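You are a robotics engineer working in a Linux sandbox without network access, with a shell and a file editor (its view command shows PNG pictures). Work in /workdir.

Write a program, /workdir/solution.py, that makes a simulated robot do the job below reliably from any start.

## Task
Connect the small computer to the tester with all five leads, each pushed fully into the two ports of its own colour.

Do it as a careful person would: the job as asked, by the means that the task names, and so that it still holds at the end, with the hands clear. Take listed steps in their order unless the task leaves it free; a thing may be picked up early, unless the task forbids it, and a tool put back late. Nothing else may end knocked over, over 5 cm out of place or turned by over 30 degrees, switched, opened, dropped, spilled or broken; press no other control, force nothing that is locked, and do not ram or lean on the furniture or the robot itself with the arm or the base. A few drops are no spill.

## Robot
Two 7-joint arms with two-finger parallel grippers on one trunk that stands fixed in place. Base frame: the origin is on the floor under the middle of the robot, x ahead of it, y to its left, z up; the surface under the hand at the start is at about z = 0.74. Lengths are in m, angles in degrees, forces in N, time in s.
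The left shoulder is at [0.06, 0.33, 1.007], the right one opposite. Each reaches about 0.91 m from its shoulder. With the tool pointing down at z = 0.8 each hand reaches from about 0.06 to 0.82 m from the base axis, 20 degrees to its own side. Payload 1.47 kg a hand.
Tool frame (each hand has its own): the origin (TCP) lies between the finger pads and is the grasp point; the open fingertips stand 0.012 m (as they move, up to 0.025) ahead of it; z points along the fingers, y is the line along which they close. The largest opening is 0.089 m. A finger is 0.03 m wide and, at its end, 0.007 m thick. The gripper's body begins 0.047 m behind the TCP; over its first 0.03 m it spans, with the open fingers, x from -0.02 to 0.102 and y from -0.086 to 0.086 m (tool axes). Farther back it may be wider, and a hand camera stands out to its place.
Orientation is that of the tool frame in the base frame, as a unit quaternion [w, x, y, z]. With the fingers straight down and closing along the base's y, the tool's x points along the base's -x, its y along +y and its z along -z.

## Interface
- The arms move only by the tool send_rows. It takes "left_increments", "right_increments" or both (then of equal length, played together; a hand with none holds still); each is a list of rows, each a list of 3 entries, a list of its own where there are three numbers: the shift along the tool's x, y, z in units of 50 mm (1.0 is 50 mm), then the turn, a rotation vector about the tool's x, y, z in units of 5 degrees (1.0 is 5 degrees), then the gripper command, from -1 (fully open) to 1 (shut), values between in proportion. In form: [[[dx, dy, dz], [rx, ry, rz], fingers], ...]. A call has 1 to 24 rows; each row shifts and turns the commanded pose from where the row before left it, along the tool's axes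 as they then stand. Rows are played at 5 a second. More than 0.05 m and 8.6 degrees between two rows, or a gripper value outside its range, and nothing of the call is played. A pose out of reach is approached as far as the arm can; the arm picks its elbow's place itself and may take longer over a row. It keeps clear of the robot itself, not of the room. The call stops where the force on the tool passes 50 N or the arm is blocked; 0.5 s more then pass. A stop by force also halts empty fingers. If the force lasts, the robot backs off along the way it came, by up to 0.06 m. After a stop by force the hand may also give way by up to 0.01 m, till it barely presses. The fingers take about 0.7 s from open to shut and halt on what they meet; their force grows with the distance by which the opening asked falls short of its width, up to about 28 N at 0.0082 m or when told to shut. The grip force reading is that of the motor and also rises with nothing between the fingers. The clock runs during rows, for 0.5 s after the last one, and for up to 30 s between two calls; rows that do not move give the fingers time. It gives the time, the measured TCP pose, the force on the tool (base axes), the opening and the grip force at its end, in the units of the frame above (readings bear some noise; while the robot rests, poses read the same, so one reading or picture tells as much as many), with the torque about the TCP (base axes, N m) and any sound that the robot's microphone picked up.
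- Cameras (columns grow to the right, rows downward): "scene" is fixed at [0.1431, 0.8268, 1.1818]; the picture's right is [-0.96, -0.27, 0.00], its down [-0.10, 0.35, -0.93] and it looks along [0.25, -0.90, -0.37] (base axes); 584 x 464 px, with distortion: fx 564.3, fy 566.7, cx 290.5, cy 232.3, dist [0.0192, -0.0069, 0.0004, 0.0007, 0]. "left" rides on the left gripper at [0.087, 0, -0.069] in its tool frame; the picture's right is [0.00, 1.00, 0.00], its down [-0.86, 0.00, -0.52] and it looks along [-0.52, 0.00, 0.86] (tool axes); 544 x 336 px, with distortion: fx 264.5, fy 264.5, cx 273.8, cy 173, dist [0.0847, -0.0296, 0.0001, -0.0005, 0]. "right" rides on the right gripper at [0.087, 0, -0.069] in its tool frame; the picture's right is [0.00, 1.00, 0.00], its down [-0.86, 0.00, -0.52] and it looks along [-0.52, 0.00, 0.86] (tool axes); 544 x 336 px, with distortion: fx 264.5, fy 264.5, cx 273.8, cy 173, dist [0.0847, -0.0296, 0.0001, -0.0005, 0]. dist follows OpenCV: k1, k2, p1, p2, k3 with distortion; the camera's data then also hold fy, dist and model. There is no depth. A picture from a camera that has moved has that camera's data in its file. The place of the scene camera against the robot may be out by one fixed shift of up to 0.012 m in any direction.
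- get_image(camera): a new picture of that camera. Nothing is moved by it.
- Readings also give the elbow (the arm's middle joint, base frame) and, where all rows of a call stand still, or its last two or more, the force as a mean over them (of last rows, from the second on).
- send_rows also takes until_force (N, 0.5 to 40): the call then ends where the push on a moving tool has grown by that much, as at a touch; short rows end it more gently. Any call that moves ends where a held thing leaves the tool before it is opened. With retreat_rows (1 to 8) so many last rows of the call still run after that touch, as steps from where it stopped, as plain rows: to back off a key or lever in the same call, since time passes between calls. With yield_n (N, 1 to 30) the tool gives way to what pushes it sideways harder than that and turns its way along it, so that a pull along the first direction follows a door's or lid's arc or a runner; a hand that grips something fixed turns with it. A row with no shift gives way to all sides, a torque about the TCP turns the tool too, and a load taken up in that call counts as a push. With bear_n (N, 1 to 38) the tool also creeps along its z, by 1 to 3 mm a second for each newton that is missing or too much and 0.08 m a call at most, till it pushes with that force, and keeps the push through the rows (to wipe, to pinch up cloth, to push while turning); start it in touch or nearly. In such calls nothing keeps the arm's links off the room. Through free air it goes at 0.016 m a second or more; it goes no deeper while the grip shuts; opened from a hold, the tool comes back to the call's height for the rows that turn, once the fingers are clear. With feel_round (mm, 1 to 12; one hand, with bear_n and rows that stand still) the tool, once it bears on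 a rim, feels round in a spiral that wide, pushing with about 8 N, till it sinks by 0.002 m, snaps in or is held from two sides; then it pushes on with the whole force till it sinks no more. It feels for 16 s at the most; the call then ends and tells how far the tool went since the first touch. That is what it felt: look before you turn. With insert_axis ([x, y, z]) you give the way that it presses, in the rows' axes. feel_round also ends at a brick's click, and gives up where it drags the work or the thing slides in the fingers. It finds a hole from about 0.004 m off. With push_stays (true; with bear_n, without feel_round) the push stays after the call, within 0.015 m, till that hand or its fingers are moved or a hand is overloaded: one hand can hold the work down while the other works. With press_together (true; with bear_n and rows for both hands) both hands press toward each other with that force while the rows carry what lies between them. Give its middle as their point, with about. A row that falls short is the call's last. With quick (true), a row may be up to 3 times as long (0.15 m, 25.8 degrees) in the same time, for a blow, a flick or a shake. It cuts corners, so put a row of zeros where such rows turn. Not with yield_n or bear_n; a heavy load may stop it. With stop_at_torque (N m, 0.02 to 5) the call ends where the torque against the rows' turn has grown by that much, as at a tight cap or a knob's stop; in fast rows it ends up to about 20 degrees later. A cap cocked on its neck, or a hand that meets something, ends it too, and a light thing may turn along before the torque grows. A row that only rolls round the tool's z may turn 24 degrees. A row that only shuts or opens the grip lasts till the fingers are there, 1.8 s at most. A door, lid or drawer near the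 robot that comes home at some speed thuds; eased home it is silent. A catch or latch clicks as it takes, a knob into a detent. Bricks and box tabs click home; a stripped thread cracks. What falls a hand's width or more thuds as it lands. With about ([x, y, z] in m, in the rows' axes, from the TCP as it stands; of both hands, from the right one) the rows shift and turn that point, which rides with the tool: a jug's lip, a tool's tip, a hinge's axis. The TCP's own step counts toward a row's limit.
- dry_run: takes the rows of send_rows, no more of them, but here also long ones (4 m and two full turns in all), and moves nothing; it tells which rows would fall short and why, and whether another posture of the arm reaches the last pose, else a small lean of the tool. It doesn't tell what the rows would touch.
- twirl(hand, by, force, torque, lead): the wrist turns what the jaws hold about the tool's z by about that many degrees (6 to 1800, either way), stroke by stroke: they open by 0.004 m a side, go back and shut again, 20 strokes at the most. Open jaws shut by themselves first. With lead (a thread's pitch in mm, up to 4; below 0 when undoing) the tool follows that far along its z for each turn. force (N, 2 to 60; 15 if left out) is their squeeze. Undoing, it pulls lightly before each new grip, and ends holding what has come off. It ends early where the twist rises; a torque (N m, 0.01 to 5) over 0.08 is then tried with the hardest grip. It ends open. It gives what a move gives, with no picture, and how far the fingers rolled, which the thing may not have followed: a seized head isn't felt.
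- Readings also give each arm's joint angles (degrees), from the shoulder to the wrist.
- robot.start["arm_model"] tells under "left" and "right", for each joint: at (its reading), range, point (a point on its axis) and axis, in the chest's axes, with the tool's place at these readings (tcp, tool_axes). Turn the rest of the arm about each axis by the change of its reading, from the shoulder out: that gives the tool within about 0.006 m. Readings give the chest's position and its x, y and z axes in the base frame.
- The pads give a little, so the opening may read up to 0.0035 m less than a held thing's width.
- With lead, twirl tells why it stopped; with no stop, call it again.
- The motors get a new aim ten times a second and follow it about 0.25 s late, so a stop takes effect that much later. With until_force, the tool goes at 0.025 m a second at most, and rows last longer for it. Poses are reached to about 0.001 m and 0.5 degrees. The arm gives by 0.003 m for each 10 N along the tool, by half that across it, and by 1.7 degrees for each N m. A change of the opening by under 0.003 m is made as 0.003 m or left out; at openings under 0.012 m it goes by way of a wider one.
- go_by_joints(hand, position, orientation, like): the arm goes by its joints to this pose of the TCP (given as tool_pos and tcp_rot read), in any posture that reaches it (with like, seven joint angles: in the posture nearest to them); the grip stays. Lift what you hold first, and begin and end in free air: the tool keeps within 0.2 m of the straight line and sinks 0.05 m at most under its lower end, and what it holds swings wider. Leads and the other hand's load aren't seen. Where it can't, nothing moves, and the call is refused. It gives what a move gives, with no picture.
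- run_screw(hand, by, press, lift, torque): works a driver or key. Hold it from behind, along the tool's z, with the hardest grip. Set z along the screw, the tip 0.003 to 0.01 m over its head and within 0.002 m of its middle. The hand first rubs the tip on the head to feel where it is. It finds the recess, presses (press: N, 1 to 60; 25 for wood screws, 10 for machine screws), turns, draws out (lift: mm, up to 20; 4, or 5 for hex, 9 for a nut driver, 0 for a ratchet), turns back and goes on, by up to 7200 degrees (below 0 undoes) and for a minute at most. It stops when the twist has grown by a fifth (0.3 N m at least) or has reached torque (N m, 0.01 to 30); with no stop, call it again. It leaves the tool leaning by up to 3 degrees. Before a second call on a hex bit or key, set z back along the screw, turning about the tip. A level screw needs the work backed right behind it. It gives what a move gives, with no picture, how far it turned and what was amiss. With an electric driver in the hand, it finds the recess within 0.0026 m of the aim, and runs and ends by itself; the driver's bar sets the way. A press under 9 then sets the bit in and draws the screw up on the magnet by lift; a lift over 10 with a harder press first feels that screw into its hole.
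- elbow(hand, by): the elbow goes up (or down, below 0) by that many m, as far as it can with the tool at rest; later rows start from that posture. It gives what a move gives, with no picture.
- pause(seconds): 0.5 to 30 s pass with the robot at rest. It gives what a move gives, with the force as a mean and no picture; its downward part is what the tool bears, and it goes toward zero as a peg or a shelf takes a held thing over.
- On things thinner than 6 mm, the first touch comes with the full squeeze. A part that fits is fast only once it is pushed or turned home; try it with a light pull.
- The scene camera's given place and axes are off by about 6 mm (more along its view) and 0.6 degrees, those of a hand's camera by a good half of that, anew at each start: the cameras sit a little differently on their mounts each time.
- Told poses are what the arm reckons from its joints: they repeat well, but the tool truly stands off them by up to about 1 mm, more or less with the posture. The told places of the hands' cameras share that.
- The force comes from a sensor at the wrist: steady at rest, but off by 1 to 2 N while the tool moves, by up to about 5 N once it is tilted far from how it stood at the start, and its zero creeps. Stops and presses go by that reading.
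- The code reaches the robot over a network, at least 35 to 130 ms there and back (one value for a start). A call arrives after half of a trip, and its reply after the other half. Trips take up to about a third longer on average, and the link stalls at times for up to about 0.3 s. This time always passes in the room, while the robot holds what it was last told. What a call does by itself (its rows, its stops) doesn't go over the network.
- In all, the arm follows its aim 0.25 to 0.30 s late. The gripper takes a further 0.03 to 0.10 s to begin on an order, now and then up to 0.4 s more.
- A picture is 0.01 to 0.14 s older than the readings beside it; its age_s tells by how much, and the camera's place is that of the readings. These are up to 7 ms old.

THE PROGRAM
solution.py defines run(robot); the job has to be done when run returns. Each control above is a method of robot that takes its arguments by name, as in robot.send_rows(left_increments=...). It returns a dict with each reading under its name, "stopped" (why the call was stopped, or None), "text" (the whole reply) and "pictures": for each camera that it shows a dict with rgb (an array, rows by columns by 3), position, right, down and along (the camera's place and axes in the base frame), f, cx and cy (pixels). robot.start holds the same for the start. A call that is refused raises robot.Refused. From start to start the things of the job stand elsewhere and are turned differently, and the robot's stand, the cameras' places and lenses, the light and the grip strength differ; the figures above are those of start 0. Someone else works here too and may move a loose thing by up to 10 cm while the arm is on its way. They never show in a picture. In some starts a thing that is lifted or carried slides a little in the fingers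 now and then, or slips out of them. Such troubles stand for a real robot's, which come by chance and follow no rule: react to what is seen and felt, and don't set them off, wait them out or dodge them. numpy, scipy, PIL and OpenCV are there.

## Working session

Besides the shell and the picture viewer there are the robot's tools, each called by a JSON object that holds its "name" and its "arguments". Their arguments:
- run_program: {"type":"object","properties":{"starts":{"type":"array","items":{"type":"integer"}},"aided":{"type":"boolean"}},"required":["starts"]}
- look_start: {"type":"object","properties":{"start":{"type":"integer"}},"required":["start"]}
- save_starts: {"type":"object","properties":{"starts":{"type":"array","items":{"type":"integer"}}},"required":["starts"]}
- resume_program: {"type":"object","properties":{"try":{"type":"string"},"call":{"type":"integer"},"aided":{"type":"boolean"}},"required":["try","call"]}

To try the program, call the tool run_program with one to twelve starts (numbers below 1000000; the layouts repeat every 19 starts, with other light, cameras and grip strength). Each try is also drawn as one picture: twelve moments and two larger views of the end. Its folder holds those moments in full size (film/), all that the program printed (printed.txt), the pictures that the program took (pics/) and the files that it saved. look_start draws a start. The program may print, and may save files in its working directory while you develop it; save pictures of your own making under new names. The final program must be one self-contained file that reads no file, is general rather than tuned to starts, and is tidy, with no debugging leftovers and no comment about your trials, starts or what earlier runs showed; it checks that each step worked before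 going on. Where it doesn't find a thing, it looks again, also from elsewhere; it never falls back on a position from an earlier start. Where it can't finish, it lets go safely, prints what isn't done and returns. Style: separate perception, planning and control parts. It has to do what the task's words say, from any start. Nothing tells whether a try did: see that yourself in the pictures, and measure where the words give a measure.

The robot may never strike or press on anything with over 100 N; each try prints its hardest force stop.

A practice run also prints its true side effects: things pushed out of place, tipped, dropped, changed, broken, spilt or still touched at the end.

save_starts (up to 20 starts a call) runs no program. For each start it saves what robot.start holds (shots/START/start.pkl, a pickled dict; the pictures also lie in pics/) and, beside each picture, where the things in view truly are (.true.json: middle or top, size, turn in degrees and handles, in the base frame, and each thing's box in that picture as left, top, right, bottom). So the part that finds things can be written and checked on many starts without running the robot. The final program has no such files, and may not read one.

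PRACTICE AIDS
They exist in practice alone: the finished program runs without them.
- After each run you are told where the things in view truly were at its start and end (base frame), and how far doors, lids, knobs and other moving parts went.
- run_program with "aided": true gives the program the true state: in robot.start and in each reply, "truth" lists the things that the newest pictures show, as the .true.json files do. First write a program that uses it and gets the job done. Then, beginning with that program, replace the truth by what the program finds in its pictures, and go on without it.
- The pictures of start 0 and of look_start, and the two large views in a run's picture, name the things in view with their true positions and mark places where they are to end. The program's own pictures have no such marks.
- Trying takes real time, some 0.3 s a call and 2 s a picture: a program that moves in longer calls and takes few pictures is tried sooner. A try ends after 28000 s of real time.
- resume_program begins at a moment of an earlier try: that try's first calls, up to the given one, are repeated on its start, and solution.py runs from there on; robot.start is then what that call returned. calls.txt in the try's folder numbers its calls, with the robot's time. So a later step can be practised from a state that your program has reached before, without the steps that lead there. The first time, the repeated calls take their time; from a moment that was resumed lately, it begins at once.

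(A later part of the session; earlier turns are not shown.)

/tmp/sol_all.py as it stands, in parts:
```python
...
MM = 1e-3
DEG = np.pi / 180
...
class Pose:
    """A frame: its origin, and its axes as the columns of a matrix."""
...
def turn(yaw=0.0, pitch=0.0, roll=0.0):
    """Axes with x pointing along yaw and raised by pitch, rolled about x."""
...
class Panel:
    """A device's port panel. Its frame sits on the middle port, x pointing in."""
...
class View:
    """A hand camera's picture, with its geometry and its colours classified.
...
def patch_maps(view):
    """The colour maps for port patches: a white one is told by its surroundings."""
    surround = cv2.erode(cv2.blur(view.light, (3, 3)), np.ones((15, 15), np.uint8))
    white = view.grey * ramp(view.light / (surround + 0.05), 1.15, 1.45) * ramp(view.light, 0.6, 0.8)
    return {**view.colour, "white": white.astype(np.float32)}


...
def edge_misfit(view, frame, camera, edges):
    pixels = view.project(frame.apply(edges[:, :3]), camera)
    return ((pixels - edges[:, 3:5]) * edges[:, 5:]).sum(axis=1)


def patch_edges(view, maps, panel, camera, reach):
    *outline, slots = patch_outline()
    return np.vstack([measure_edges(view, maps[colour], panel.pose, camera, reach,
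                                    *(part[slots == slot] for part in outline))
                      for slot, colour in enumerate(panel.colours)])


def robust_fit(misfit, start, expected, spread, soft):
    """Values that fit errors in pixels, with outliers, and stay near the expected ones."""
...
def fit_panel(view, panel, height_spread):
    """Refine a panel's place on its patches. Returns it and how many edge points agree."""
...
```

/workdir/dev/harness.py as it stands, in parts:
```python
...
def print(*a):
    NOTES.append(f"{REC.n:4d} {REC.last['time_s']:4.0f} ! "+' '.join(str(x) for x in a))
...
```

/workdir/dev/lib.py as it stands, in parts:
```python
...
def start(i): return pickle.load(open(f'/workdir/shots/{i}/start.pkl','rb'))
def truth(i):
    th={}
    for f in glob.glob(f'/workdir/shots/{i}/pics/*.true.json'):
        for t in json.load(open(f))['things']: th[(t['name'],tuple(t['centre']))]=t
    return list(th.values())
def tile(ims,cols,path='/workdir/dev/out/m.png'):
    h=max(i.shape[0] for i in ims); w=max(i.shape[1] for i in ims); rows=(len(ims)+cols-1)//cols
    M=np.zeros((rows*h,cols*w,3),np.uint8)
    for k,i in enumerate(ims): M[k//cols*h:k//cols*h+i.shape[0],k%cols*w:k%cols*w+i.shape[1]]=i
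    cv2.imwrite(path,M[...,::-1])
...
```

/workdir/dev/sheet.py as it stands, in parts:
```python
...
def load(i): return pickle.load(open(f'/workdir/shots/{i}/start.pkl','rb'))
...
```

```bash
cd /workdir; cat src/g_arm.py src/h_job.py; cat dev/harness.py dev/build.sh
```

```text
# ==============================================================================
# Control
# ==============================================================================

class Setback(Exception):
    """A step did not work out; the job goes on from a safe posture."""


class Arm:
    """One arm with its gripper and its camera."""

    def __init__(self, robot, hand):
        self.robot, self.hand, self.side = robot, hand, SIDE[hand]
        self.mount = np.zeros(6)
        self.opening = MAX_OPENING
        self.reading_offset = np.zeros(3)
        self._read(robot.start)
        self.first_view = self._view(robot.start)

    def _read(self, reply):
        w, x, y, z = reply[f"{self.hand}_tcp_rot"]
        self.pose = Pose(np.array(reply[f"{self.hand}_tool_pos"]) + self.reading_offset,
                         Rotation.from_quat([x, y, z, w]).as_matrix())
        self.force = np.array(reply[f"{self.hand}_force"], float)
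        self.width = reply[f"{self.hand}_width"]
        self.joints = list(reply[f"{self.hand}_joint angles"])
        self.heard = " ".join(line for line in reply["text"].splitlines() if line.startswith("heard"))

    def _view(self, reply):
        """A picture tells the tool's pose more finely than the readings do."""
        view = View(reply["pictures"][self.hand], self.mount, self.width)
        self.reading_offset = self.reading_offset + view.tool.p - self.pose.p
        self.aim = self.pose = view.tool
        return view

    def _send(self, poses, **options):
        """Play one row for each pose. Returns why the call was stopped, if it was."""
        fingers = float(np.clip(1 - 2 * self.opening / MAX_OPENING, -1, 1))
        rows = []
        for before, after in zip([self.aim] + poses, poses):
            step = before.inverse() @ after
            spin = Rotation.from_matrix(step.R).as_rotvec()
            rows.append([np.round(step.p / 0.05, 6).tolist(),
                         np.round(spin / (5 * DEG), 6).tolist(), fingers])
        reply = self.robot.send_rows(**{f"{self.hand}_increments": rows}, **options)
        self._read(reply)
        self.aim = self.pose if reply["stopped"] or "bear_n" in options else poses[-1]
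        return reply["stopped"]

    def look(self):
        return self._view(self.robot.get_image(camera=self.hand))

    def set_opening(self, opening):
        if opening != self.opening:
            self.opening = opening
            self._send([self.aim])

    def travel(self, *legs, **options):
        """Follow legs, each a pose and a speed. Returns why the arm stopped early, if it did."""
        poses = [self.aim]
        for end, speed in legs:
            if not np.allclose(np.c_[poses[-1].p, poses[-1].R], np.c_[end.p, end.R], atol=2e-4):
                poses += between(poses[-1], end, self.side, speed * ROW_TIME)
        poses = poses[1:] + poses[-1:]
        for first in range(0, len(poses), 24):
            stopped = self._send(poses[first:first + 24], **options)
            if stopped:
                return stopped
        return None

    def move(self, *waypoints, speed=0.22, tolerance=6 * MM, **options):
        """Pass through waypoints on a way that has to be free."""
        stopped = self.travel(*((pose, speed) for pose in waypoints), **options)
        missed = np.linalg.norm(self.pose.p - self.aim.p)
        if missed > 6 * MM:
            self.aim = self.pose
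        if stopped or missed > tolerance:
            raise Setback(f"the {self.hand} arm fell short ({stopped or 'out of reach'})")

    def fly(self, pose, **options):
        """Go to a pose, crossing above everything on the table."""
        self.move(*way_over(self.aim, pose), **options)

    def lower(self, pose, start=20 * MM):
        """Come down on a pose along the fingers, gently. Returns how far short a touch ended it."""
        self.move(pose.advanced(z=-start))
        self.travel((pose.advanced(z=-6 * MM), 0.025), (pose, 0.01), until_force=4)
        return (pose.p - self.aim.p) @ pose.R[:, 2]

    def push(self, axes, tare):
        """Push along the x of axes in small steps, yielding to side forces, until a snap is heard.

        Gives up at a force that would shove the device away. Tells whether it snapped.
        """
        hard_steps = 0
        for _ in range(30):
            snapped, load = "snap" in self.heard, axes.T @ (self.force - tare)
            hard_steps += -load[0] > 18
            if not snapped and (-load[0] > 22 or hard_steps > 3):
                break
            step = axes @ [1.2, 0.1 * load[1], 0.2 * load[2]] * MM
            if self._send([self.aim.shifted(step)] * 2) or snapped:
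                return snapped
        return False

    def feel_for_hole(self, direction):
        self._send([self.aim] * 4, bear_n=10, feel_round=4,
                   insert_axis=(self.aim.R.T @ direction).tolist())

    def ease_off(self, tare):
        """Take the load off the arm, so that it does not spring when the fingers open."""
        self.travel((self.aim.shifted((self.force - tare) * 0.4 * MM), 0.04))

    def unwind(self):
        """Change to an easy posture if the joints are wound up."""
        if self.joints[6] > 100 or abs(self.joints[0]) > 100 or abs(self.joints[2]) > 80:
            self.move(raised(self.aim, 1.0))
            x, y, z, w = Rotation.from_matrix(self.aim.R).as_quat()
            try:
                self._read(self.robot.go_by_joints(hand=self.hand, position=self.aim.p.tolist(),
                                                   orientation=[w, x, y, z], like=EASY_JOINTS))
            except self.robot.Refused:
                return
            self.aim = self.pose



class Worker:
    """One arm with the device on its side."""

    def __init__(self, arm, panel, panels):
        self.arm, self.panel, self.panels, self.side = arm, panel, panels, arm.side
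        self.tried = {colour: [] for colour in COLOURS}
        self.moves, self.snags, self.misses = Counter(), Counter(), Counter()
        self.views, self.plugs = [], []
        self.false_spots = []

    def calibrate(self):
        """Measure the camera's mount and the panel's place together."""
        arm, views = self.arm, []
        arm.opening = MAX_OPENING
        for pose in calibration_poses(self.panel, self.side):
            arm.move(pose, tolerance=0.1)
            arm.robot.tag = "cal"  #DEV
            views.append(arm.look())
        arm.mount, place, share = fit_mount(views, self.panel)
        self.panel.place = on_table(place)
        views[0].camera = views[0].mounted(arm.mount)
        self.panel.height = case_height(views[0], self.panel)
        arm.robot.log.append(dict(tag="mount", hand=arm.hand, mount=arm.mount, share=share))  #DEV

    def park(self):
        self.arm.fly(parking_pose(self.side), tolerance=0.1)

    def connect_all(self):
        """Work until every port is filled or the tries for the empty ones are used up."""
        attempts = Counter()
        while True:
            waiting = [colour for colour in self.panel.colours[::self.side]
                       if colour not in self.panel.seated and attempts[colour] < 12]
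            if not waiting:
                return
            try:
                self.arm.unwind()
                grasps = self.survey(waiting)
                attempts.update(3 * [colour for colour in waiting if colour not in grasps])
                if grasps:
                    grasp, seat = next_step(list(grasps.values()), self.panel, self.side, self.moves)
                    attempts[grasp.plug.colour] += 1
                    self.handle(grasp, seat)
            except Setback as setback:
                print(setback)
                self.let_go()

    def survey(self, colours):
        """Look over the mat. Returns the best grasp for each of the colours that is found."""
        arm, sightings = self.arm, {}
        self.views, arm.opening = [], 0.0
        for pose in survey_poses(self.panel, self.side):
            arm.fly(pose, tolerance=0.1)
            arm.robot.tag = "over"  #DEV
            view = arm.look()
            self.views.append(view)
            for plug in find_plugs(view, self.panels, colours):
                doubted = any(np.linalg.norm(plug.middle - spot) < 15 * MM for spot in self.false_spots)
                rank = plug.score - 0.2 * doubted - 0.3 * (not is_own_end(plug, self.side, self.panels))
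                if plug.colour not in sightings or rank > sightings[plug.colour][0]:
                    sightings[plug.colour] = rank, view, plug
            sure = sum(rank > SURE_SCORE for rank, _, _ in sightings.values())
            if sure == len(colours) and len(self.views) > 1:
                break
        self.plugs = [plug for _, _, plug in sightings.values()]
        grasps = {colour: best_grasp(*sightings[colour][1:], self.panels, self.tried[colour])
                  for colour in colours if colour in sightings}
        note(self, "survey", len(self.views), [(c[0], round(sightings[c][0], 2), g and g.style[:2], g and round(g.cost)) for c, g in grasps.items()])  #DEV
        return {colour: grasp for colour, grasp in grasps.items() if grasp}

    def handle(self, grasp, seat):
        colour = grasp.plug.colour
        self.moves[colour] += not seat
        if grasp.style == "square":
            grasp = self.look_closer(grasp)
        self.tried[colour].append(grasp)
        note(self, "SEAT" if seat else "MOVE", colour, grasp.style, f"cost {grasp.cost:.0f} slide {np.linalg.norm(grasp.slide) / MM:.0f} at", np.round(grasp.plug.middle[:2] / MM), round(grasp.plug.pose.heading / DEG))  #DEV
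        self.reach(grasp)
        if grasp.style == "rake":
            self.arm.move(self.arm.aim.advanced(z=-40 * MM), speed=0.1)
        else:
            held = self.grip(grasp)
            if not (seat and self.seat(colour, held)):
                self.put_aside(grasp, held)
        self.tried[colour] = [old for old in self.tried[colour] if old.style != "square"]

    def look_closer(self, grasp):
        """Measure a plug from just above it and plan the square grasp anew."""
        arm, plug = self.arm, grasp.plug
        arm.opening = grasp.opening
        arm.fly(close_look_pose(grasp.tool, grasp.opening, self.panels))
        arm.robot.tag = "close " + plug.colour  #DEV
        view = arm.look()
        yaws = plug.pose.heading + np.r_[-20:21:10, 160:201:20] * DEG
        found = locate_on_mat(view, plug.colour, plug.middle, yaws, 12 * MM,
                              hidden_mask(view, self.panels))
        if found.score < LIKELY_SCORE:
            self.false_spots.append(plug.middle)
            raise Setback(f"the {plug.colour} plug is not where it was seen")
        found.cord = plug.cord
        tried = self.tried[plug.colour]
        closer = cheapest(square_grasps(view, clutter_map(view, found), found), self.panels, tried)
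        if closer is None:
            tried.append(grasp)
            raise Setback(f"there is no room for the hand at the {plug.colour} plug")
        return closer

    def reach(self, grasp):
        """Land the fingers on the mat and slide them to where the grasp ends."""
        arm, above = self.arm, grasp.landing.advanced(z=-0.07)
        if grasp.style == "square" and abs(wrap(arm.aim.heading - above.heading)) < 30 * DEG:
            arm.set_opening(grasp.opening)
            arm.move(above)
        else:
            arm.opening = grasp.opening
            arm.fly(above)
        short = arm.lower(grasp.landing)
        if short > 2 * MM: note(self, f"short {short / MM:.1f}")  #DEV
        if short > 5 * MM:
            raise Setback(f"something is in the way at the {grasp.plug.colour} plug")
        if grasp.slide.any():
            self.drag(grasp.plug.colour, arm.aim.shifted(grasp.slide))

    def drag(self, colour, *waypoints):
        """Move a lead along. If it is caught, give up, and pull harder the next time."""
        limit = min(7 + 6 * self.snags[colour], 31)
        try:
            self.arm.move(*waypoints, speed=0.06, until_force=limit)
        except Setback:
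            note(self, "snag", limit, self.arm.force, self.arm.pose.p / MM)  #DEV
            self.snags[colour] += 1
            self.tried[colour] = self.tried[colour][:-1]
            raise

    def grip(self, grasp):
        """Shut the fingers and check what they hold. Returns the plug's pose in the tool frame."""
        arm, plug = self.arm, grasp.plug
        arm.set_opening(0.0)
        if grasp.style == "pinch":
            note(self, f"pinch w {arm.width / MM:.1f}")  #DEV
            if arm.width < 1 * MM:
                raise Setback(f"the fingers missed the {plug.colour} lead")
            return arm.pose.inverse() @ plug.pose
        if abs(arm.width - plug.kind.width) > 1.2 * MM:
            arm.robot.tag = "bad " + plug.colour; arm.look()  #DEV
            raise Setback(f"the fingers do not hold the {plug.colour} plug squarely ({arm.width / MM:.1f} mm)")
        return centred_in_hand(arm.pose, plug)

    def carry(self, colour, end, held):
        """Carry a plug, giving up if its cord pulls or it leaves the fingers."""
        arm, width = self.arm, self.arm.width
        self.drag(colour, *carrying_way(arm.aim, end, self.side, held, self.panels))
        if arm.width < width - 1.5 * MM:
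            raise Setback("the lead slipped out of the fingers")

    def put_aside(self, grasp, held):
        """Lay a held plug on a clear spot of the mat."""
        plug = grasp.plug
        others = [other for other in self.plugs if other.colour != plug.colour]
        shift = shift_to_clear_spot(self.views, plug, others, self.panel, self.side, self.panels)
        note(self, "aside", np.round(shift[:2] / MM))  #DEV
        self.carry(plug.colour, grasp.tool.shifted(shift + UP * 25 * MM), held)
        self.let_go()

    def let_go(self):
        """Set down whatever the fingers hold, open them and rise."""
        arm = self.arm
        if arm.opening == 0 and arm.width > 1 * MM:
            floor = arm.aim.p * [1, 1, 0] + UP * (TABLE_Z + FINGER_REACH + 2.5 * MM)
            arm.travel((Pose(floor, arm.aim.R), 0.025), until_force=4)
            arm.set_opening(arm.width + 8 * MM)
        arm.travel((arm.aim.advanced(z=-30 * MM), 0.08))
        arm.aim = arm.pose

    def sight_port(self, colour):
        self.arm.robot.tag = "AB " + colour  #DEV
        place = track_panel(self.arm.look(), self.panel)
        if place is not None and np.linalg.norm(place[:2] - self.panel.place[:2]) > 2.5 * MM: note(self, "panel moved", (place - self.panel.place) * [1e3, 1e3, 1e3, 57.3])  #DEV
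        if place is not None:
            self.panel.place = place
        else: note(self, "panel unseen")  #DEV
        return self.panel.port(colour)

    def seat(self, colour, held):
        """Bring a held plug to its port and push it in. Tells whether it went home."""
        arm, kind, port = self.arm, KINDS[colour], self.panel.port(colour)
        for gap, above in ((90 * MM, 45 * MM), (50 * MM, 0.0)):
            self.carry(colour, before_port(port, kind, held, gap, above), held)
            port = self.sight_port(colour)
            arm.robot.log[-1]["held"] = (held.p, held.R)  #DEV
        arm.move(before_port(port, kind, held, 25 * MM), speed=0.05)
        if self.push_in(colour, held):
            return True
        arm.move(before_port(port, kind, held, 50 * MM), speed=0.03)
        return False

    def push_in(self, colour, held):
        """Push a held plug into the port ahead of it, and let go once it has snapped in."""
        arm, port = self.arm, self.panel.port(colour)
        home, inward, tare = port @ held.inverse(), port.R[:, 0], arm.force
        near = home.shifted(-inward * (KINDS[colour].tip_length + 3 * MM))
        arm.travel((near, 0.025), (home.shifted(-inward * 6 * MM), 0.012), until_force=8)
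        if self.misses[colour] % 3 == 2:
            arm.feel_for_hole(inward)
        snapped = arm.push(port.R, tare)
        note(self, "home" if snapped else "STUCK", np.round(port.R.T @ (arm.pose.p - home.p) / MM, 1), np.round(port.R.T @ (arm.force - tare)))  #DEV
        if not snapped:
            self.misses[colour] += 1
            arm.aim = arm.pose
            return False
        self.panel.seated.add(colour)
        arm.ease_off(tare)
        arm.set_opening(KINDS[colour].width + 7 * MM)
        arm.travel((arm.aim.shifted(-inward * 6 * MM), 0.04),
                   (arm.aim.shifted(UP * 45 * MM - inward * 10 * MM), 0.08))
        arm.aim = arm.pose
        return True

    def inspect(self):
        arm = self.arm
        arm.opening = MAX_OPENING
        for pose in inspection_poses(self.panel, self.side):
            arm.fly(pose, tolerance=0.1)
            arm.robot.tag = "inspect"  #DEV
            view = arm.look()
            arm.robot.log[-1]["panel"] = (self.panel.place, self.panel.colours, self.panel.height, set(self.panel.seated))  #DEV


def find_devices(arms):
    """Look round until both panels are found. Returns them from left to right."""
    panels = []

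    def search(view):
        for panel in find_panels(view):
            place, agreeing = fit_panel(view, panel, 5 * MM)
            known = any(np.linalg.norm(place[:2] - other.place[:2]) < 0.15 for other in panels)
            if agreeing > 35 and not known:
                panels.append(replace(panel, place=place))

    for arm in arms:
        search(arm.first_view)
        arm.unwind()
    for poses in zip(*(panel_search_poses(arm.side) for arm in arms)):
        for arm, pose in zip(arms, poses):
            if len(panels) < 2:
                arm.move(pose, tolerance=0.1)
                arm.robot.tag = "search"  #DEV
                search(arm.look())
    return sorted(panels[:2], key=lambda panel: -panel.place[1])


def run(robot):
    arms = [Arm(robot, hand) for hand in SIDE]
    panels = find_devices(arms)
    workers = [Worker(arm, panel, panels) for arm, panel in zip(arms, panels)]
    workers[0].park()
    workers[1].calibrate()
    workers[1].park()
    workers[0].calibrate()
    robot.log.append(dict(tag="state", panels=[(p.place.copy(), p.colours, p.height) for p in panels], mounts=[a.mount for a in arms]))  #DEV
    for worker in workers:
        worker.connect_all()
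        worker.park()
    for worker in workers[::-1]:
        worker.inspect()
        worker.park()
    print("END", robot.last["time_s"], [sorted(set(COLOURS) - p.seated) for p in panels])  #DEV

# ---- dev harness ----
import pickle, time as _time, traceback
np.set_printoptions(precision=2,suppress=True,linewidth=170)
NOTES=[]
def note(w,*a):
    NOTES.append(f"{REC.n:4d} {REC.last['time_s']:4.0f} {w.arm.hand[0]} "+' '.join(str(x) for x in a).replace('np.float64',''))
_print=print
def print(*a):
    NOTES.append(f"{REC.n:4d} {REC.last['time_s']:4.0f} ! "+' '.join(str(x) for x in a))
class Recorder:
    def __init__(s,robot):
        s._r=robot; s.start=robot.start; s.Refused=robot.Refused; s.log=[]; s.n=0; s.last=robot.start; s.tag=''; s.calls=[]
    def __getattr__(s,name):
        f=getattr(s._r,name)
        def call(**k):
            r=f(**k); s.n+=1
            if name=='get_image':
                s.log.append(dict(n=s.n,cam=k['camera'],tag=s.tag,picture=r['pictures'][k['camera']],truth=r.get('truth'),
                    readings={a:b for a,b in s.last.items() if a not in('pictures','truth','arm_model')}))
            else:
                s.last=r; s.calls.append((s.n,name,k,{a:b for a,b in r.items() if a not in('pictures','truth','arm_model')}))
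                h=[l for l in r['text'].splitlines() if l.startswith('heard') and 'snap' not in l]
                if h: print(h)
            return r
        return call
REC=None
_run=run
def run(robot):
    global REC
    REC=Recorder(robot)
    try: _run(REC)
    except Exception: print(traceback.format_exc()); _print(traceback.format_exc()[-600:])
    finally:
        pickle.dump(REC.log,open('log.pkl','wb')); pickle.dump(REC.calls,open('calls.pkl','wb')); open('notes.txt','w').write('\n'.join(NOTES)+'\n')
        _print(sum(' ! ' in n for n in NOTES)-1,'setbacks;',NOTES[-1][:200])
#!/bin/bash
# build.sh [extra files]: solution = src + extras + harness
cd /workdir; cat src/*.py "$@" dev/harness.py > solution.py; python -c "import ast;ast.parse(open('/workdir/solution.py').read())"
```

```bash
cd /workdir; ls; ls runs shots | head -80; cat dev/lib.py dev/v1.py dev/v2.py dev/k1.py dev/n.sh dev/t6.py dev/p1.py; ls runs/013 runs/013/* | head -40
```

```text
dev
pics
runs
shots
solution.py
src
start0
runs:
002_start11
003_start11
004_start11
005_start11
006_start11
007_start0
008_start0
008_start1
008_start2
008_start3
009_start10
009_start11
009_start12
009_start13
009_start15
009_start18
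009_start4
009_start5
009_start6
009_start7
009_start8
009_start9
010_start11
010_start13
010_start15
010_start17
010_start3
010_start5
010_start9
011_start11
011_start15
011_start3
011_start9
012_start1
012_start11
012_start13
012_start4
012_start7
012_start9
013_start0
013_start1
013_start11
013_start13
013_start2
013_start4

shots:
0
1
10
11
12
13
14
15
16
17
18
2
3
4
5
6
7
8
9
import glob, pickle, json, time, sys
src=''.join(open(f).read() for f in sorted(glob.glob('/workdir/src/*.py')))
open('/tmp/sol_all.py','w').write(src)
sys.path.insert(0,'/tmp')
from sol_all import *
np.set_printoptions(precision=2,suppress=True,linewidth=170)
def start(i): return pickle.load(open(f'/workdir/shots/{i}/start.pkl','rb'))
def truth(i):
    th={}
    for f in glob.glob(f'/workdir/shots/{i}/pics/*.true.json'):
        for t in json.load(open(f))['things']: th[(t['name'],tuple(t['centre']))]=t
    return list(th.values())
def tile(ims,cols,path='/workdir/dev/out/m.png'):
    h=max(i.shape[0] for i in ims); w=max(i.shape[1] for i in ims); rows=(len(ims)+cols-1)//cols
    M=np.zeros((rows*h,cols*w,3),np.uint8)
    for k,i in enumerate(ims): M[k//cols*h:k//cols*h+i.shape[0],k%cols*w:k%cols*w+i.shape[1]]=i
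    cv2.imwrite(path,M[...,::-1])
def tcp(r,h):
    w,x,y,z=r[h+'_tcp_rot']; return Pose(np.array(r[h+'_tool_pos']),Rotation.from_quat([x,y,z,w]).as_matrix())
def surveys():
    out={}
    for d in glob.glob('/workdir/runs/00[89]_*')+glob.glob('/workdir/runs/010_*'):
        L=pickle.load(open(d+'/log.pkl','rb'))
        if L[-1]['tag']=='state': out[int(d.split('start')[1])]=L
    return dict(sorted(out.items()))
def overlay(v,rgb,items,centre,half=36,sc=6,gamma=1):
    c=np.round(v.project(centre)).astype(int)-half
    im=window((255*(np.asarray(rgb)/255)**gamma).astype(np.uint8),c,2*half); im=cv2.resize(im,None,fx=sc,fy=sc,interpolation=cv2.INTER_CUBIC)
    for colour,pose,col in items:
        for part in ('body','boot','tip'):
            q=(v.project(pose.apply(PARTS[colour][part]))-c+.5)*sc-.5
            cv2.polylines(im,[cv2.convexHull(np.round(q).astype(np.int32))],True,col,1)
    return im
def true_pose(x):
    k=KINDS[x['name'].split()[0]]
    return Pose(np.array(x['centre'],float),turn((x['yaw']+90)*DEG)).advanced(x=(BODY_LENGTH-k.tip_length)/2)
from lib import *
# usage: v1.py run cols start:tag[:k] or start:N (first picture at or after call N)
run,cols=sys.argv[1],int(sys.argv[2]); ims=[]
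for a in sys.argv[3:]:
    st,tag,*k=a.split(':'); L=[e for e in pickle.load(open(glob.glob(f'../runs/{run}_start{st}')[0]+'/log.pkl','rb')) if 'picture' in e]
    es=[e for e in L if e['n']>=int(tag)][:1] if tag.isdigit() else [e for e in L if e['tag'].startswith(tag)]
    if k: es=[es[int(j)] for j in k[0].split(',')]
    for e in es:
        im=np.ascontiguousarray(e['picture']['rgb'][::-1,::-1] if e['cam']!='scene' else e['picture']['rgb']).copy(); cv2.putText(im,f"{st} {e['n']} {e['cam'][0]} {e['tag']}",(4,330),0,.55,(255,255,0),1); ims.append(im)
tile(ims,cols)
from lib import *
# v2.py run start side(l/r) n0 n1 [max]: top-down crops of the first survey view of each step
run,st,h,a,b=sys.argv[1],sys.argv[2],sys.argv[3],int(sys.argv[4]),int(sys.argv[5]); mx=int(sys.argv[6]) if len(sys.argv)>6 else 8
L=pickle.load(open(f'../runs/{run}_start{st}/log.pkl','rb')); S=[e for e in L if e['tag']=='state'][0]; L=[e for e in L if 'picture' in e]
groups=[]
for e,prev in zip(L[1:],L):
    if e['tag']=='over' and e['cam'][0]==h and a<=e['n']<=b:
        if prev['tag']=='over' and e['n']-prev['n']<=3 and groups: groups[-1].append(e)
        else: groups.append([e])
ims=[]; x0=max(p[0][0] for p in S['panels'])+0.04; yc=S['panels'][h=='r'][0][1]+(0.06 if h=='l' else -0.06); c=0.0012
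for g in groups[:mx]:
    G=grid(np.arange(x0,x0-0.33,-c),np.arange(yc+0.235,yc-0.235,-c),[0.744]); n=len(np.arange(x0,x0-0.33,-c)); G=G.reshape(n,-1,3)
    out=np.zeros(G.shape,np.float32); best=np.full(G.shape[:2],1e8)
    for e in g:
        v=View(e['picture'],S['mounts'][h=='r'],0.0); q=v.project(G); hid=hidden_mask(v,[])
        d=np.linalg.norm(q-v.centre,axis=-1)+1e9*(~v.contains(q,2))+1e4*(sample(hid.astype(np.float32),q)>0)
        k=d<best; out[k]=sample(np.asarray(e['picture']['rgb'],np.float32),q)[k]; best[k]=d[k]
    im=np.clip(out*1.15,0,255).astype(np.uint8); cv2.putText(im,f"{st}:{g[0]['n']}",(4,im.shape[0]-6),0,.55,(255,255,0),1); ims.append(im)
import os
if os.environ.get('KEEP'): ims=pickle.load(open('/tmp/ims.pkl','rb'))+ims
pickle.dump(ims,open('/tmp/ims.pkl','wb')); tile(ims,4); print(len(ims))
from lib import *
# k1.py RUN start n0 n1 : print calls
run,st,a,b=sys.argv[1],sys.argv[2],int(sys.argv[3]),int(sys.argv[4])
for n,name,k,r in pickle.load(open(f'../runs/{run}_start{st}/calls.pkl','rb')):
    if a<=n<=b:
        h='left' if 'left_increments' in k or k.get('hand')=='left' else 'right'; T=tcp(r,h)
        print(n,h[0],name[:4],len(k.get(h+'_increments',[])),{x:y for x,y in k.items() if x in('until_force','bear_n')},f"t{r['time_s']:.0f}",np.round(T.p/MM,1),f'yaw{T.heading/DEG:.0f} z',np.round(T.R[:,2],2),'F',np.round(r[h+'_force'],1),'T',np.round(r[h+'_torque'],2),f"w{r[h+'_width']/MM:.1f}",(r['stopped'] or '')[:int(sys.argv[5]) if len(sys.argv)>5 else 18])
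#!/bin/bash
# n.sh RUN start...: notes without routine lines
r=$1; shift
for s in "$@"; do echo "== $s"; grep -vE " survey | aside | home |SEAT .* cost [0-9] slide 0|pinch w|changed by as much|short [0-4]\." /workdir/runs/${r}_start$s/notes.txt | sed -E 's/ +/ /g; s/^ ?([0-9]+) [0-9]+ /\1 /; s/the (left|right) arm fell short//; s/cost |slide 0 |at //g; s/([0-9])\.[0-9]*/\1/g; s/\[ /[/g' | cut -c1-${W:-80} | tr '\n' ';' ; echo; done
from lib import *
D=pickle.load(open('out/over.pkl','rb')); ims=[]
sel=[int(a) for a in sys.argv[1:]]
for st in sel:
    ps,vs=D[st]
    xs=np.arange(0.70,0.2,-0.00125); ys=np.arange(0.48,-0.5,-0.00125)
    G=grid(xs,ys,[0.744]).reshape(len(xs),len(ys),3)
    out=np.zeros(G.shape,np.float32); best=np.full(G.shape[:2],1e9)
    for h,pic,m,T in vs:
        v=View(pic,m,0.0); q=v.project(G); hid=hidden_mask(v,[])
        d=np.linalg.norm(q-v.centre,axis=-1)+1e9*(~v.contains(q,2))+1e4*(sample(hid.astype(np.float32),q)>0)
        k=d<best; out[k]=sample(v.rgb,q)[k]; best[k]=d[k]
    im=np.clip(out*1.2,0,255).astype(np.uint8)
    for p in ps:
        c=p.pose.apply([[0,-.125,0],[0,.125,0],[.18,.125,0],[.18,-.125,0]])
        cv2.polylines(im,[np.c_[(0.48-c[:,1])/0.00125,(0.70-c[:,0])/0.00125].astype(np.int32)],True,(255,0,255),1)
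    cv2.putText(im,str(st),(5,25),0,0.9,(255,255,0),2); ims.append(im)
tile(ims,2)
from lib import *
D=pickle.load(open('out/over.pkl','rb'))
for st,(ps,vs) in sorted(D.items()):
    for p in ps: p.place=on_table(p.place)
    for side,p in zip((1,-1),ps):
        views=[View(pic,m,0.0) for h,pic,m,T in vs if SIDE[h]==side]; S={}; t=time.time()
        for v in views:
            for q in find_plugs(v,ps,COLOURS):
                r=q.score-0.3*(not is_own_end(q,side,ps))
                if q.colour not in S or r>S[q.colour][0]: S[q.colour]=r,v,q
        t1=time.time(); out=[]; G=[]
        for c in p.colours[::side]:
            if c not in S: out.append(c[0]+':none'); continue
            g=best_grasp(*S[c][1:],ps,[])
            if g: G.append(g)
            out.append(f"{c[0]}{S[c][0]:.2f}:"+(f"{g.style[:2]}{g.cost:.0f}"+('~' if g.style=='square' and g.slide.any() else '') if g else 'NO'))
        t2=time.time(); g,seat=next_step(G,p,side,Counter())
        sh=shift_to_clear_spot(views,g.plug,[],p,side,ps)
        print(st,side,*out,'|',g.plug.colour,seat,np.round(sh[:2]/MM),f'{t1-t:.1f} {t2-t1:.1f} {time.time()-t2:.1f}')ls: cannot access 'runs/013': No such file or directory
ls: cannot access 'runs/013/*': No such file or directory
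```

```bash
cd /workdir/dev; python -c "
import pickle
from lib import *
D=pickle.load(open('out/over.pkl','rb')); print(sorted(D))
"; python t6.py 0 1 13 6
```

```text
[0, 1, 2, 3, 4, 5, 6, 7, 8, 9, 10, 11, 12, 13]
```

View /workdir/dev/out/m.png

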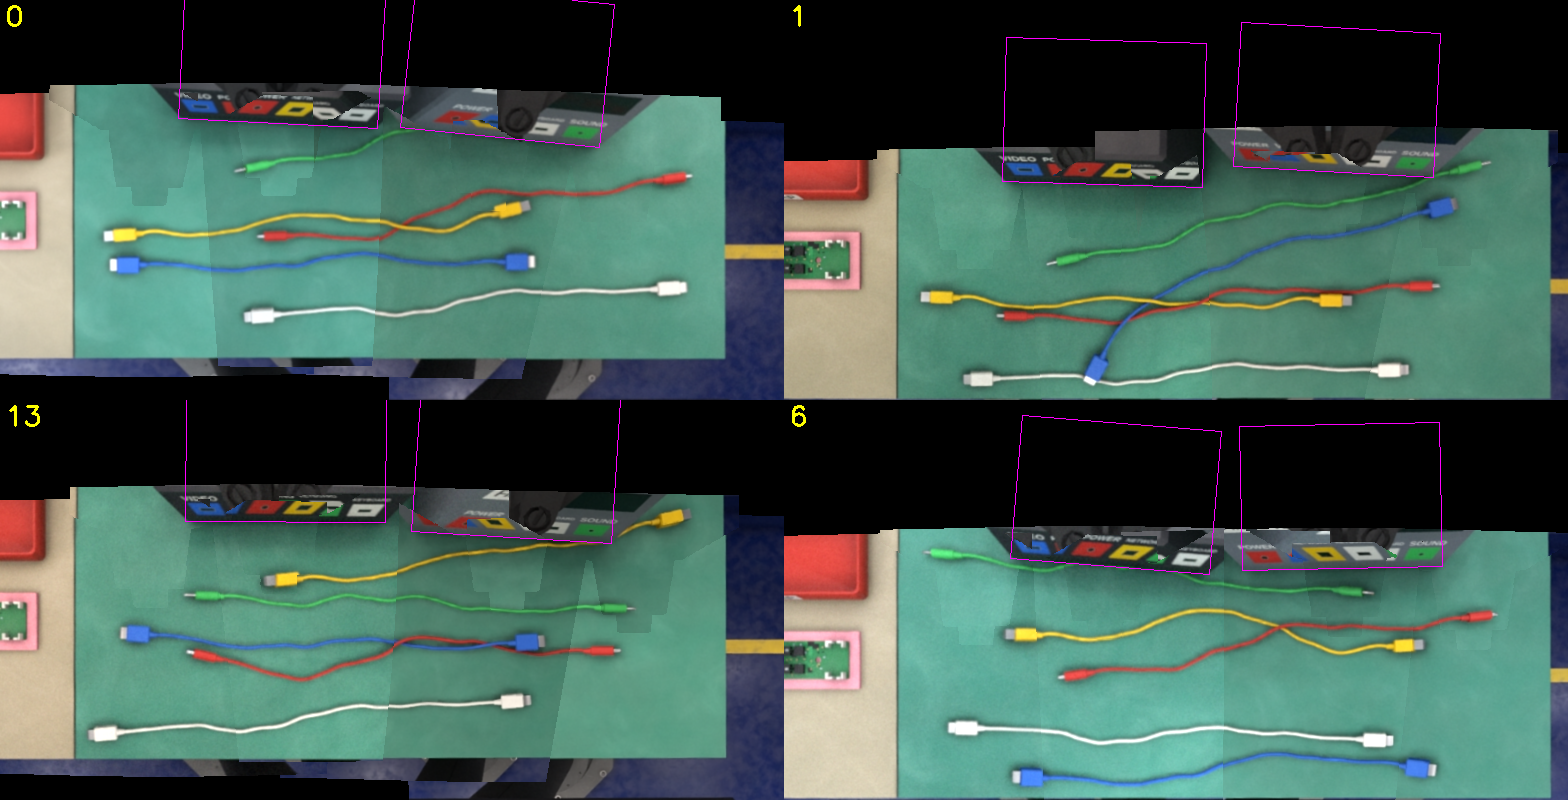

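```bash
cd /workdir/dev; python -c "
from lib import *
for i in range(19):
    T=truth(i)
    print(i,[(t['name'][:8],t['centre'],t.get('size'),round(t['yaw'],1)) for t in T if 'tester' in t['name'][:8] or 'computer' in t['name'][:15]][:4])
print([t for t in truth(0)][:3])
print(sorted(set(t['name'] for t in truth(0))))
"; cat ../runs/013_start0/notes.txt | grep -n -i "green\|snag" | head -40
```

```text
0 [('tester', [0.618, -0.155, 0.8], [0.25, 0.18, 0.12], -96.0)]
1 [('tester', [0.574, -0.21, 0.8], [0.25, 0.18, 0.12], -93.0)]
2 [('tester', [0.575, -0.203, 0.8], [0.25, 0.18, 0.12], -92.0)]
3 [('tester', [0.591, -0.224, 0.8], [0.25, 0.18, 0.12], -91.0)]
4 [('tester', [0.658, -0.2, 0.8], [0.25, 0.18, 0.12], -92.0)]
5 [('tester', [0.621, -0.22, 0.8], [0.25, 0.18, 0.12], -91.0)]
6 [('tester', [0.579, -0.217, 0.8], [0.25, 0.18, 0.12], -89.0)]
7 [('small co', [0.634, 0.065, 0.779], [0.25, 0.18, 0.078], -94.0)]
8 [('small co', [0.583, 0.083, 0.779], [0.25, 0.18, 0.078], -89.0)]
9 [('small co', [0.64, 0.025, 0.779], [0.25, 0.18, 0.078], -90.0)]
10 [('small co', [0.64, 0.125, 0.779], [0.25, 0.18, 0.078], -90.0)]
11 [('tester', [0.573, -0.219, 0.8], [0.25, 0.18, 0.12], -88.0), ('small co', [0.566, 0.07, 0.779], [0.25, 0.18, 0.078], -88.0)]
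12 [('tester', [0.668, -0.331, 0.8], [0.25, 0.18, 0.12], -95.0)]
13 [('small co', [0.637, 0.123, 0.779], [0.25, 0.18, 0.078], -90.0)]
14 [('tester', [0.578, -0.268, 0.8], [0.25, 0.18, 0.12], -90.0)]
15 [('tester', [0.767, -0.227, 0.8], [0.25, 0.18, 0.12], -92.0)]
16 [('tester', [0.577, -0.216, 0.8], [0.25, 0.18, 0.12], -89.0)]
17 [('tester', [0.669, -0.271, 0.8], [0.25, 0.18, 0.12], -93.0), ('small co', [0.678, 0.003, 0.779], [0.25, 0.18, 0.078], -88.0)]
18 [('tester', [0.626, -0.263, 0.8], [0.25, 0.18, 0.12], -92.0)]
[{'name': 'white keyboard lead', 'centre': [0.323, -0.102, 0.742], 'corners': [[0.307, 0.133, 0.745], [0.339, -0.336, 0.745], [0.339, -0.336, 0.745], [0.307, 0.133, 0.745]], 'top_z': 0.745, 'box': [-18, -6, 43, 13]}, {'name': 'white keyboard plug', 'centre': [0.306, 0.157, 0.745], 'size': [0.016, 0.009, 0.037], 'yaw': 4.0, 'tilt': 90, 'foot_top_z': [0.74, 0.749]}, {'name': 'white keyboard plug', 'centre': [0.341, -0.361, 0.745], 'size': [0.016, 0.009, 0.037], 'yaw': -176.0, 'tilt': 90, 'foot_top_z': [0.74, 0.749]}]
['blue video lead', 'blue video plug', 'green sound lead', 'green sound plug', 'red power lead', 'red power plug', 'tester', 'white keyboard lead', 'white keyboard plug', 'yellow network lead', 'yellow network plug']
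5:  32   55 l MOVE green rake cost 70 slide 80 at [492. 160.] 103
6:  36   64 l snag 7 [ 0.1  0.8 -0.7] [456.73 151.73 765.07]
12:  73  122 l SEAT green square cost 0 slide 0 at [447. 143.] 127
29: 208  329 r MOVE green pinch cost 66 slide 0 at [ 598. -337.] -78
32: 214  344 r snag 7 [-0.5  2.3 -2.7] [ 595.87 -343.14  786.99]
35: 222  357 r MOVE green pinch cost 66 slide 0 at [ 595. -338.] -81
38: 228  374 r snag 13 [ 3.6  3.4 -3.4] [ 520.33 -334.25  789.76]
41: 236  387 r MOVE green pinch cost 66 slide 0 at [ 509. -322.] -101
44: 242  403 r snag 19 [ 3.4  3.8 -3.4] [ 468.97 -324.58  791.08]
57: 281  464 r snag 7 [-0.6 -0.2 -0.3] [ 446.25 -219.82  766.99]
70: 337  565 r snag 13 [7.5 6.9 2.9] [464.55   3.05 772.39]
98: 524  877 r MOVE green pinch cost 60 slide 0 at [ 478. -316.] -120
101: 532  894 r MOVE green rake cost 90 slide 80 at [ 478. -315.] -121
104: 541  913 r MOVE green pinch cost 66 slide 0 at [ 477. -316.] -120
107: 549  931 r MOVE green rake cost 93 slide 80 at [ 477. -315.] -121
110: 558  950 r MOVE green pinch cost 60 slide 0 at [ 478. -315.] -120
113: 566  966 r MOVE green rake cost 102 slide 64 at [ 478. -315.] -121
116: 575  984 r MOVE green pinch cost 66 slide 0 at [ 477. -316.] -120
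119: 583 1000 r MOVE green rake cost 93 slide 80 at [ 478. -316.] -120
122: 592 1018 r MOVE green rake cost 93 slide 82 at [ 478. -316.] -120
124: 610 1050 ! END 1050.5 [[], ['green', 'red']]
```

```bash
cd /workdir/dev; cat > q1.py <<'E'
from lib import *
ims=[]
for run,st,h in (('013',0,'right'),('009',6,'left'),('013',13,'right'),('013',1,'right')):
    try: L=pickle.load(open(f'../runs/{run}_start{st}/log.pkl','rb'))
    except Exception as e: print(e); continue
    es=[e for e in L if e['tag']=='cal' and e['cam']==h]; print(st,len(es),set(e['tag'] for e in L if isinstance(e['tag'],str) and len(e['tag'])<7))
    for e in es[1:3]:
        im=np.asarray(e['picture']['rgb'])[::-1,::-1]; im=(255*(im/255)**0.7).astype(np.uint8)
        ims.append(cv2.resize(im[60:300],None,fx=1.5,fy=1.5,interpolation=cv2.INTER_CUBIC))
tile(ims,2)
E
python q1.py
```

```text
0 3 {'over', 'state', 'AB red', 'mount', 'cal'}
6 3 {'cal', 'state', 'over'}
13 3 {'over', 'state', 'AB red', 'mount', 'cal'}
[Errno 2] No such file or directory: '../runs/013_start1/log.pkl'
```

View /workdir/dev/out/m.png

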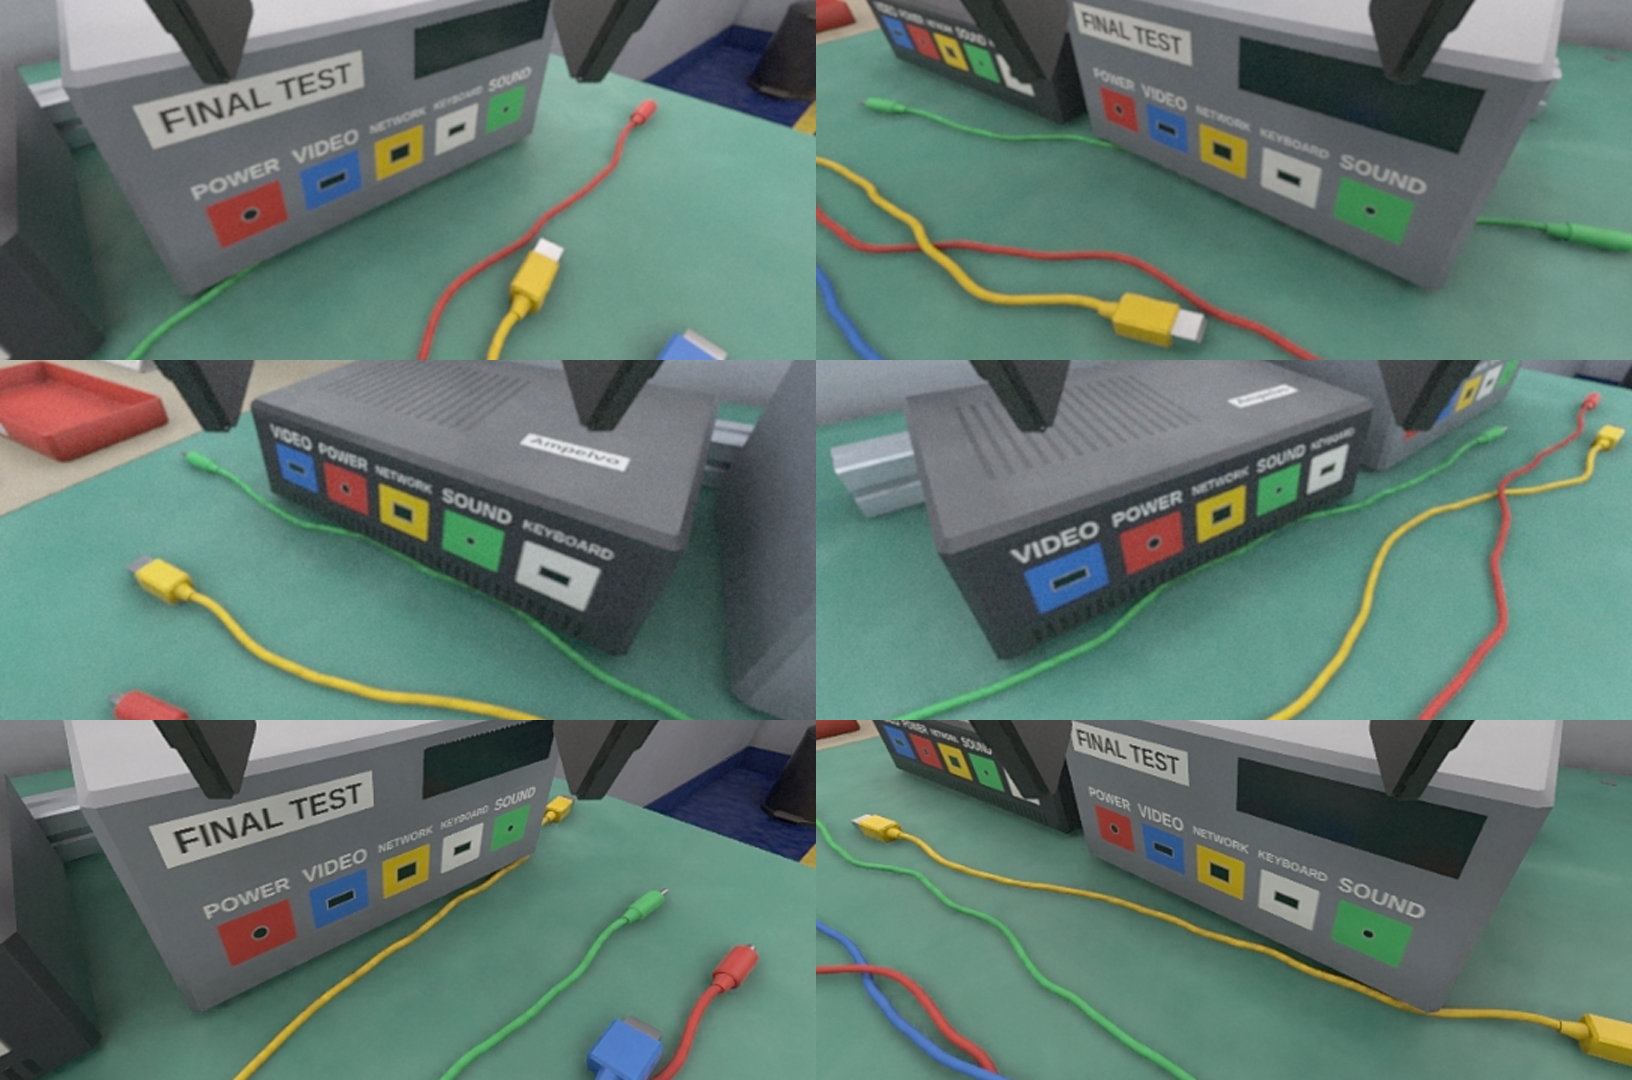

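```bash
cd /workdir/dev; cat > q2.py <<'E'
from lib import *
for d in sorted(glob.glob('../runs/00[89]_*')+glob.glob('../runs/010_start17'),key=lambda d:int(d.split('start')[1])):
    L=pickle.load(open(d+'/log.pkl','rb')); S=[e for e in L if e['tag']=='state']
    if not S: continue
    S=S[0]; out=[]
    for k,h in enumerate(('left','right')):
        es=[e for e in L if e['tag']=='cal' and e['cam']==h][:3]
        p=Panel(*S['panels'][k]); vs=[View(e['picture'],S['mounts'][k]) for e in es]
        E=[patch_edges(v,patch_maps(v),p,v.camera,3) for v in vs]
        def mis(x): return np.concatenate([edge_misfit(v,Pose(x[:3],turn(x[3],x[4],x[5])),v.camera,e)+x[6] for v,e in zip(vs,E)])
        x0=np.r_[p.place,0,0,0]; x=robust_fit(mis,x0,x0,np.array([.1,.1,.1,1,.01,1,1]),0.5)
        out.append(f"{h[0]} z {x[2]/MM:.1f} roll {x[5]/DEG:+.2f}")
    print(d.split('start')[1],*out)
E
python q2.py; ls ../runs/013_start13; sed -n 1,200p ../runs/013_start13/notes.txt | grep -n "yellow\|snag\|moved" | cut -c1-150 | head -30
```

```text
calls.pkl
calls.txt
film
film.png
log.pkl
notes.txt
pics
printed.txt
solution.py
8:  91  149 l SEAT yellow square cost 24 slide 18 at [476. 124.] 95
9:  97  160 l snag 7 [ 0.3 -4.2 -1.5] [475.96 111.34 845.04]
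12: 110  181 l SEAT yellow square cost 24 slide 18 at [475. 121.] 93
13: 117  195 l snag 13 [ 1.4 -6.9 -1.8] [459.62 107.26 846.75]
16: 126  209 l SEAT yellow square cost 24 slide 18 at [463. 118.] 76
17: 132  221 l snag 19 [ 1.7 -5.9 -1.4] [444.23 103.92 848.  ]
20: 141  236 l SEAT yellow square cost 26 slide 18 at [453. 112.] 51
21: 147  248 l snag 25 [  5.8 -18.8  -4.5] [425.23 115.19 847.33]
24: 156  266 l SEAT yellow square cost 30 slide 30 at [425. 124.] 26
25: 162  278 l snag 31 [  5.4 -18.7  -4.3] [424.47 114.87 847.63]
28: 171  294 l SEAT yellow square cost 30 slide 30 at [426. 121.] 18
29: 177  306 l snag 31 [  4.4 -16.7  -3.9] [424.64 115.49 848.36]
32: 190  330 l SEAT yellow square cost 27 slide 24 at [428. 120.] 16
33: 196  343 l snag 31 [  4.6 -16.2  -3.8] [422.33 114.98 847.44]
36: 209  366 l SEAT yellow square cost 30 slide 30 at [427. 121.] 18
37: 215  379 l snag 31 [  4.5 -15.9  -3.4] [424.55 115.55 848.46]
40: 224  397 l SEAT yellow square cost 27 slide 24 at [430. 121.] 16
41: 230  409 l snag 31 [  5.1 -17.5  -3.7] [423.88 115.33 849.05]
44: 243  432 l SEAT yellow square cost 30 slide 30 at [427. 120.] 17
45: 249  444 l snag 31 [  4.9 -17.2  -3.6] [424.44 115.15 848.47]
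48: 262  469 l SEAT yellow square cost 27 slide 24 at [427. 121.] 19
49: 268  481 l snag 31 [  4.8 -18.6  -3.9] [423.11 114.93 845.87]
52: 281  504 l SEAT yellow square cost 30 slide 30 at [421. 123.] 25
53: 287  516 l snag 31 [  5.3 -18.8  -3.5] [422.77 114.92 847.09]
66: 379  658 r MOVE yellow rake cost 78 slide 85 at [ 521. -330.] -91
68: 394  689 r MOVE yellow pinch cost 66 slide 0 at [ 484. -315.] -140
71: 399  701 r snag 7 [-0.2  0.1  0.1] [ 475.37 -322.18  789.3 ]
74: 412  722 r MOVE yellow pinch cost 60 slide 0 at [ 469. -324.] -115
93: 493  869 r panel moved [-7.45 17.11  0.   -5.42]
106: 571  981 r MOVE yellow pinch cost 66 slide 0 at [ 472. -325.] -105Traceback (most recent call last):
  File "/workdir/dev/q2.py", line 8, in <module>
    p=Panel(*S['panels'][k]); vs=[View(e['picture'],S['mounts'][k]) for e in es]
TypeError: Panel.__init__() missing 1 required positional argument: 'height'
```

```bash
cd /workdir/dev; cat > q2.py <<'E'
from lib import *
for d in sorted(glob.glob('../runs/00[89]_*')+glob.glob('../runs/010_start17'),key=lambda d:int(d.split('start')[1])):
    L=pickle.load(open(d+'/log.pkl','rb')); S=[e for e in L if e['tag']=='state']
    if not S: continue
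    S=S[0]; out=[]
    for k,h in enumerate(('left','right')):
        es=[e for e in L if e['tag']=='cal' and e['cam']==h][:3]
        p=Panel(*S['panels'][k][:2],0.1); vs=[View(e['picture'],S['mounts'][k]) for e in es]
        p.place=fit_panel(vs[0],p,5*MM)[0]
        E=[patch_edges(v,patch_maps(v),p,v.camera,3) for v in vs]
        def mis(x): return np.concatenate([edge_misfit(v,Pose(x[:3],turn(x[3],x[4],x[5])),v.camera,e)+x[6] for v,e in zip(vs,E)])
        x0=np.r_[p.place,0,0,0]; x=robust_fit(mis,x0,x0,np.array([.1,.1,.1,1,.01,1,1]),0.5)
        out.append(f"{h[0]} z {x[2]/MM:.1f} roll {x[5]/DEG:+.2f}")
    print(d.split('start')[1],*out)
E
python q2.py
```

```text
0 l z 780.1 roll -0.06 r z 780.3 roll -0.05
1 l z 780.3 roll +0.07 r z 780.3 roll +0.05
2 l z 779.6 roll -0.09 r z 779.0 roll -0.07
3 l z 778.9 roll +0.01 r z 780.0 roll -0.04
4 l z 779.3 roll -0.01 r z 780.1 roll +0.01
5 l z 779.3 roll +0.03 r z 781.0 roll +0.02
6 l z 779.1 roll +0.01 r z 778.6 roll -0.05
7 l z 779.8 roll +0.01 r z 779.0 roll -0.01
8 l z 779.0 roll +0.02 r z 781.7 roll +0.01
9 l z 779.7 roll -0.03 r z 778.8 roll -0.06
10 l z 779.7 roll -0.05 r z 779.9 roll +0.02
11 l z 779.2 roll +0.06 r z 779.2 roll -0.05
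12 l z 779.3 roll +0.03 r z 779.4 roll +0.02
13 l z 777.3 roll +0.01 r z 780.7 roll -0.03
17 l z 779.3 roll -0.04 r z 779.2 roll -0.08
```

```bash
cd /workdir/dev; cat > q3.py <<'E'
from lib import *
ims=[]
for i in (0,6,14,16,17,18):
    S=start(i); im=np.asarray(S['pictures']['scene']['rgb']).copy(); cv2.putText(im,str(i),(5,25),0,0.9,(255,255,0),2); ims.append(im)
tile(ims,3)
E
python q3.py
```

```text
(no output)
```

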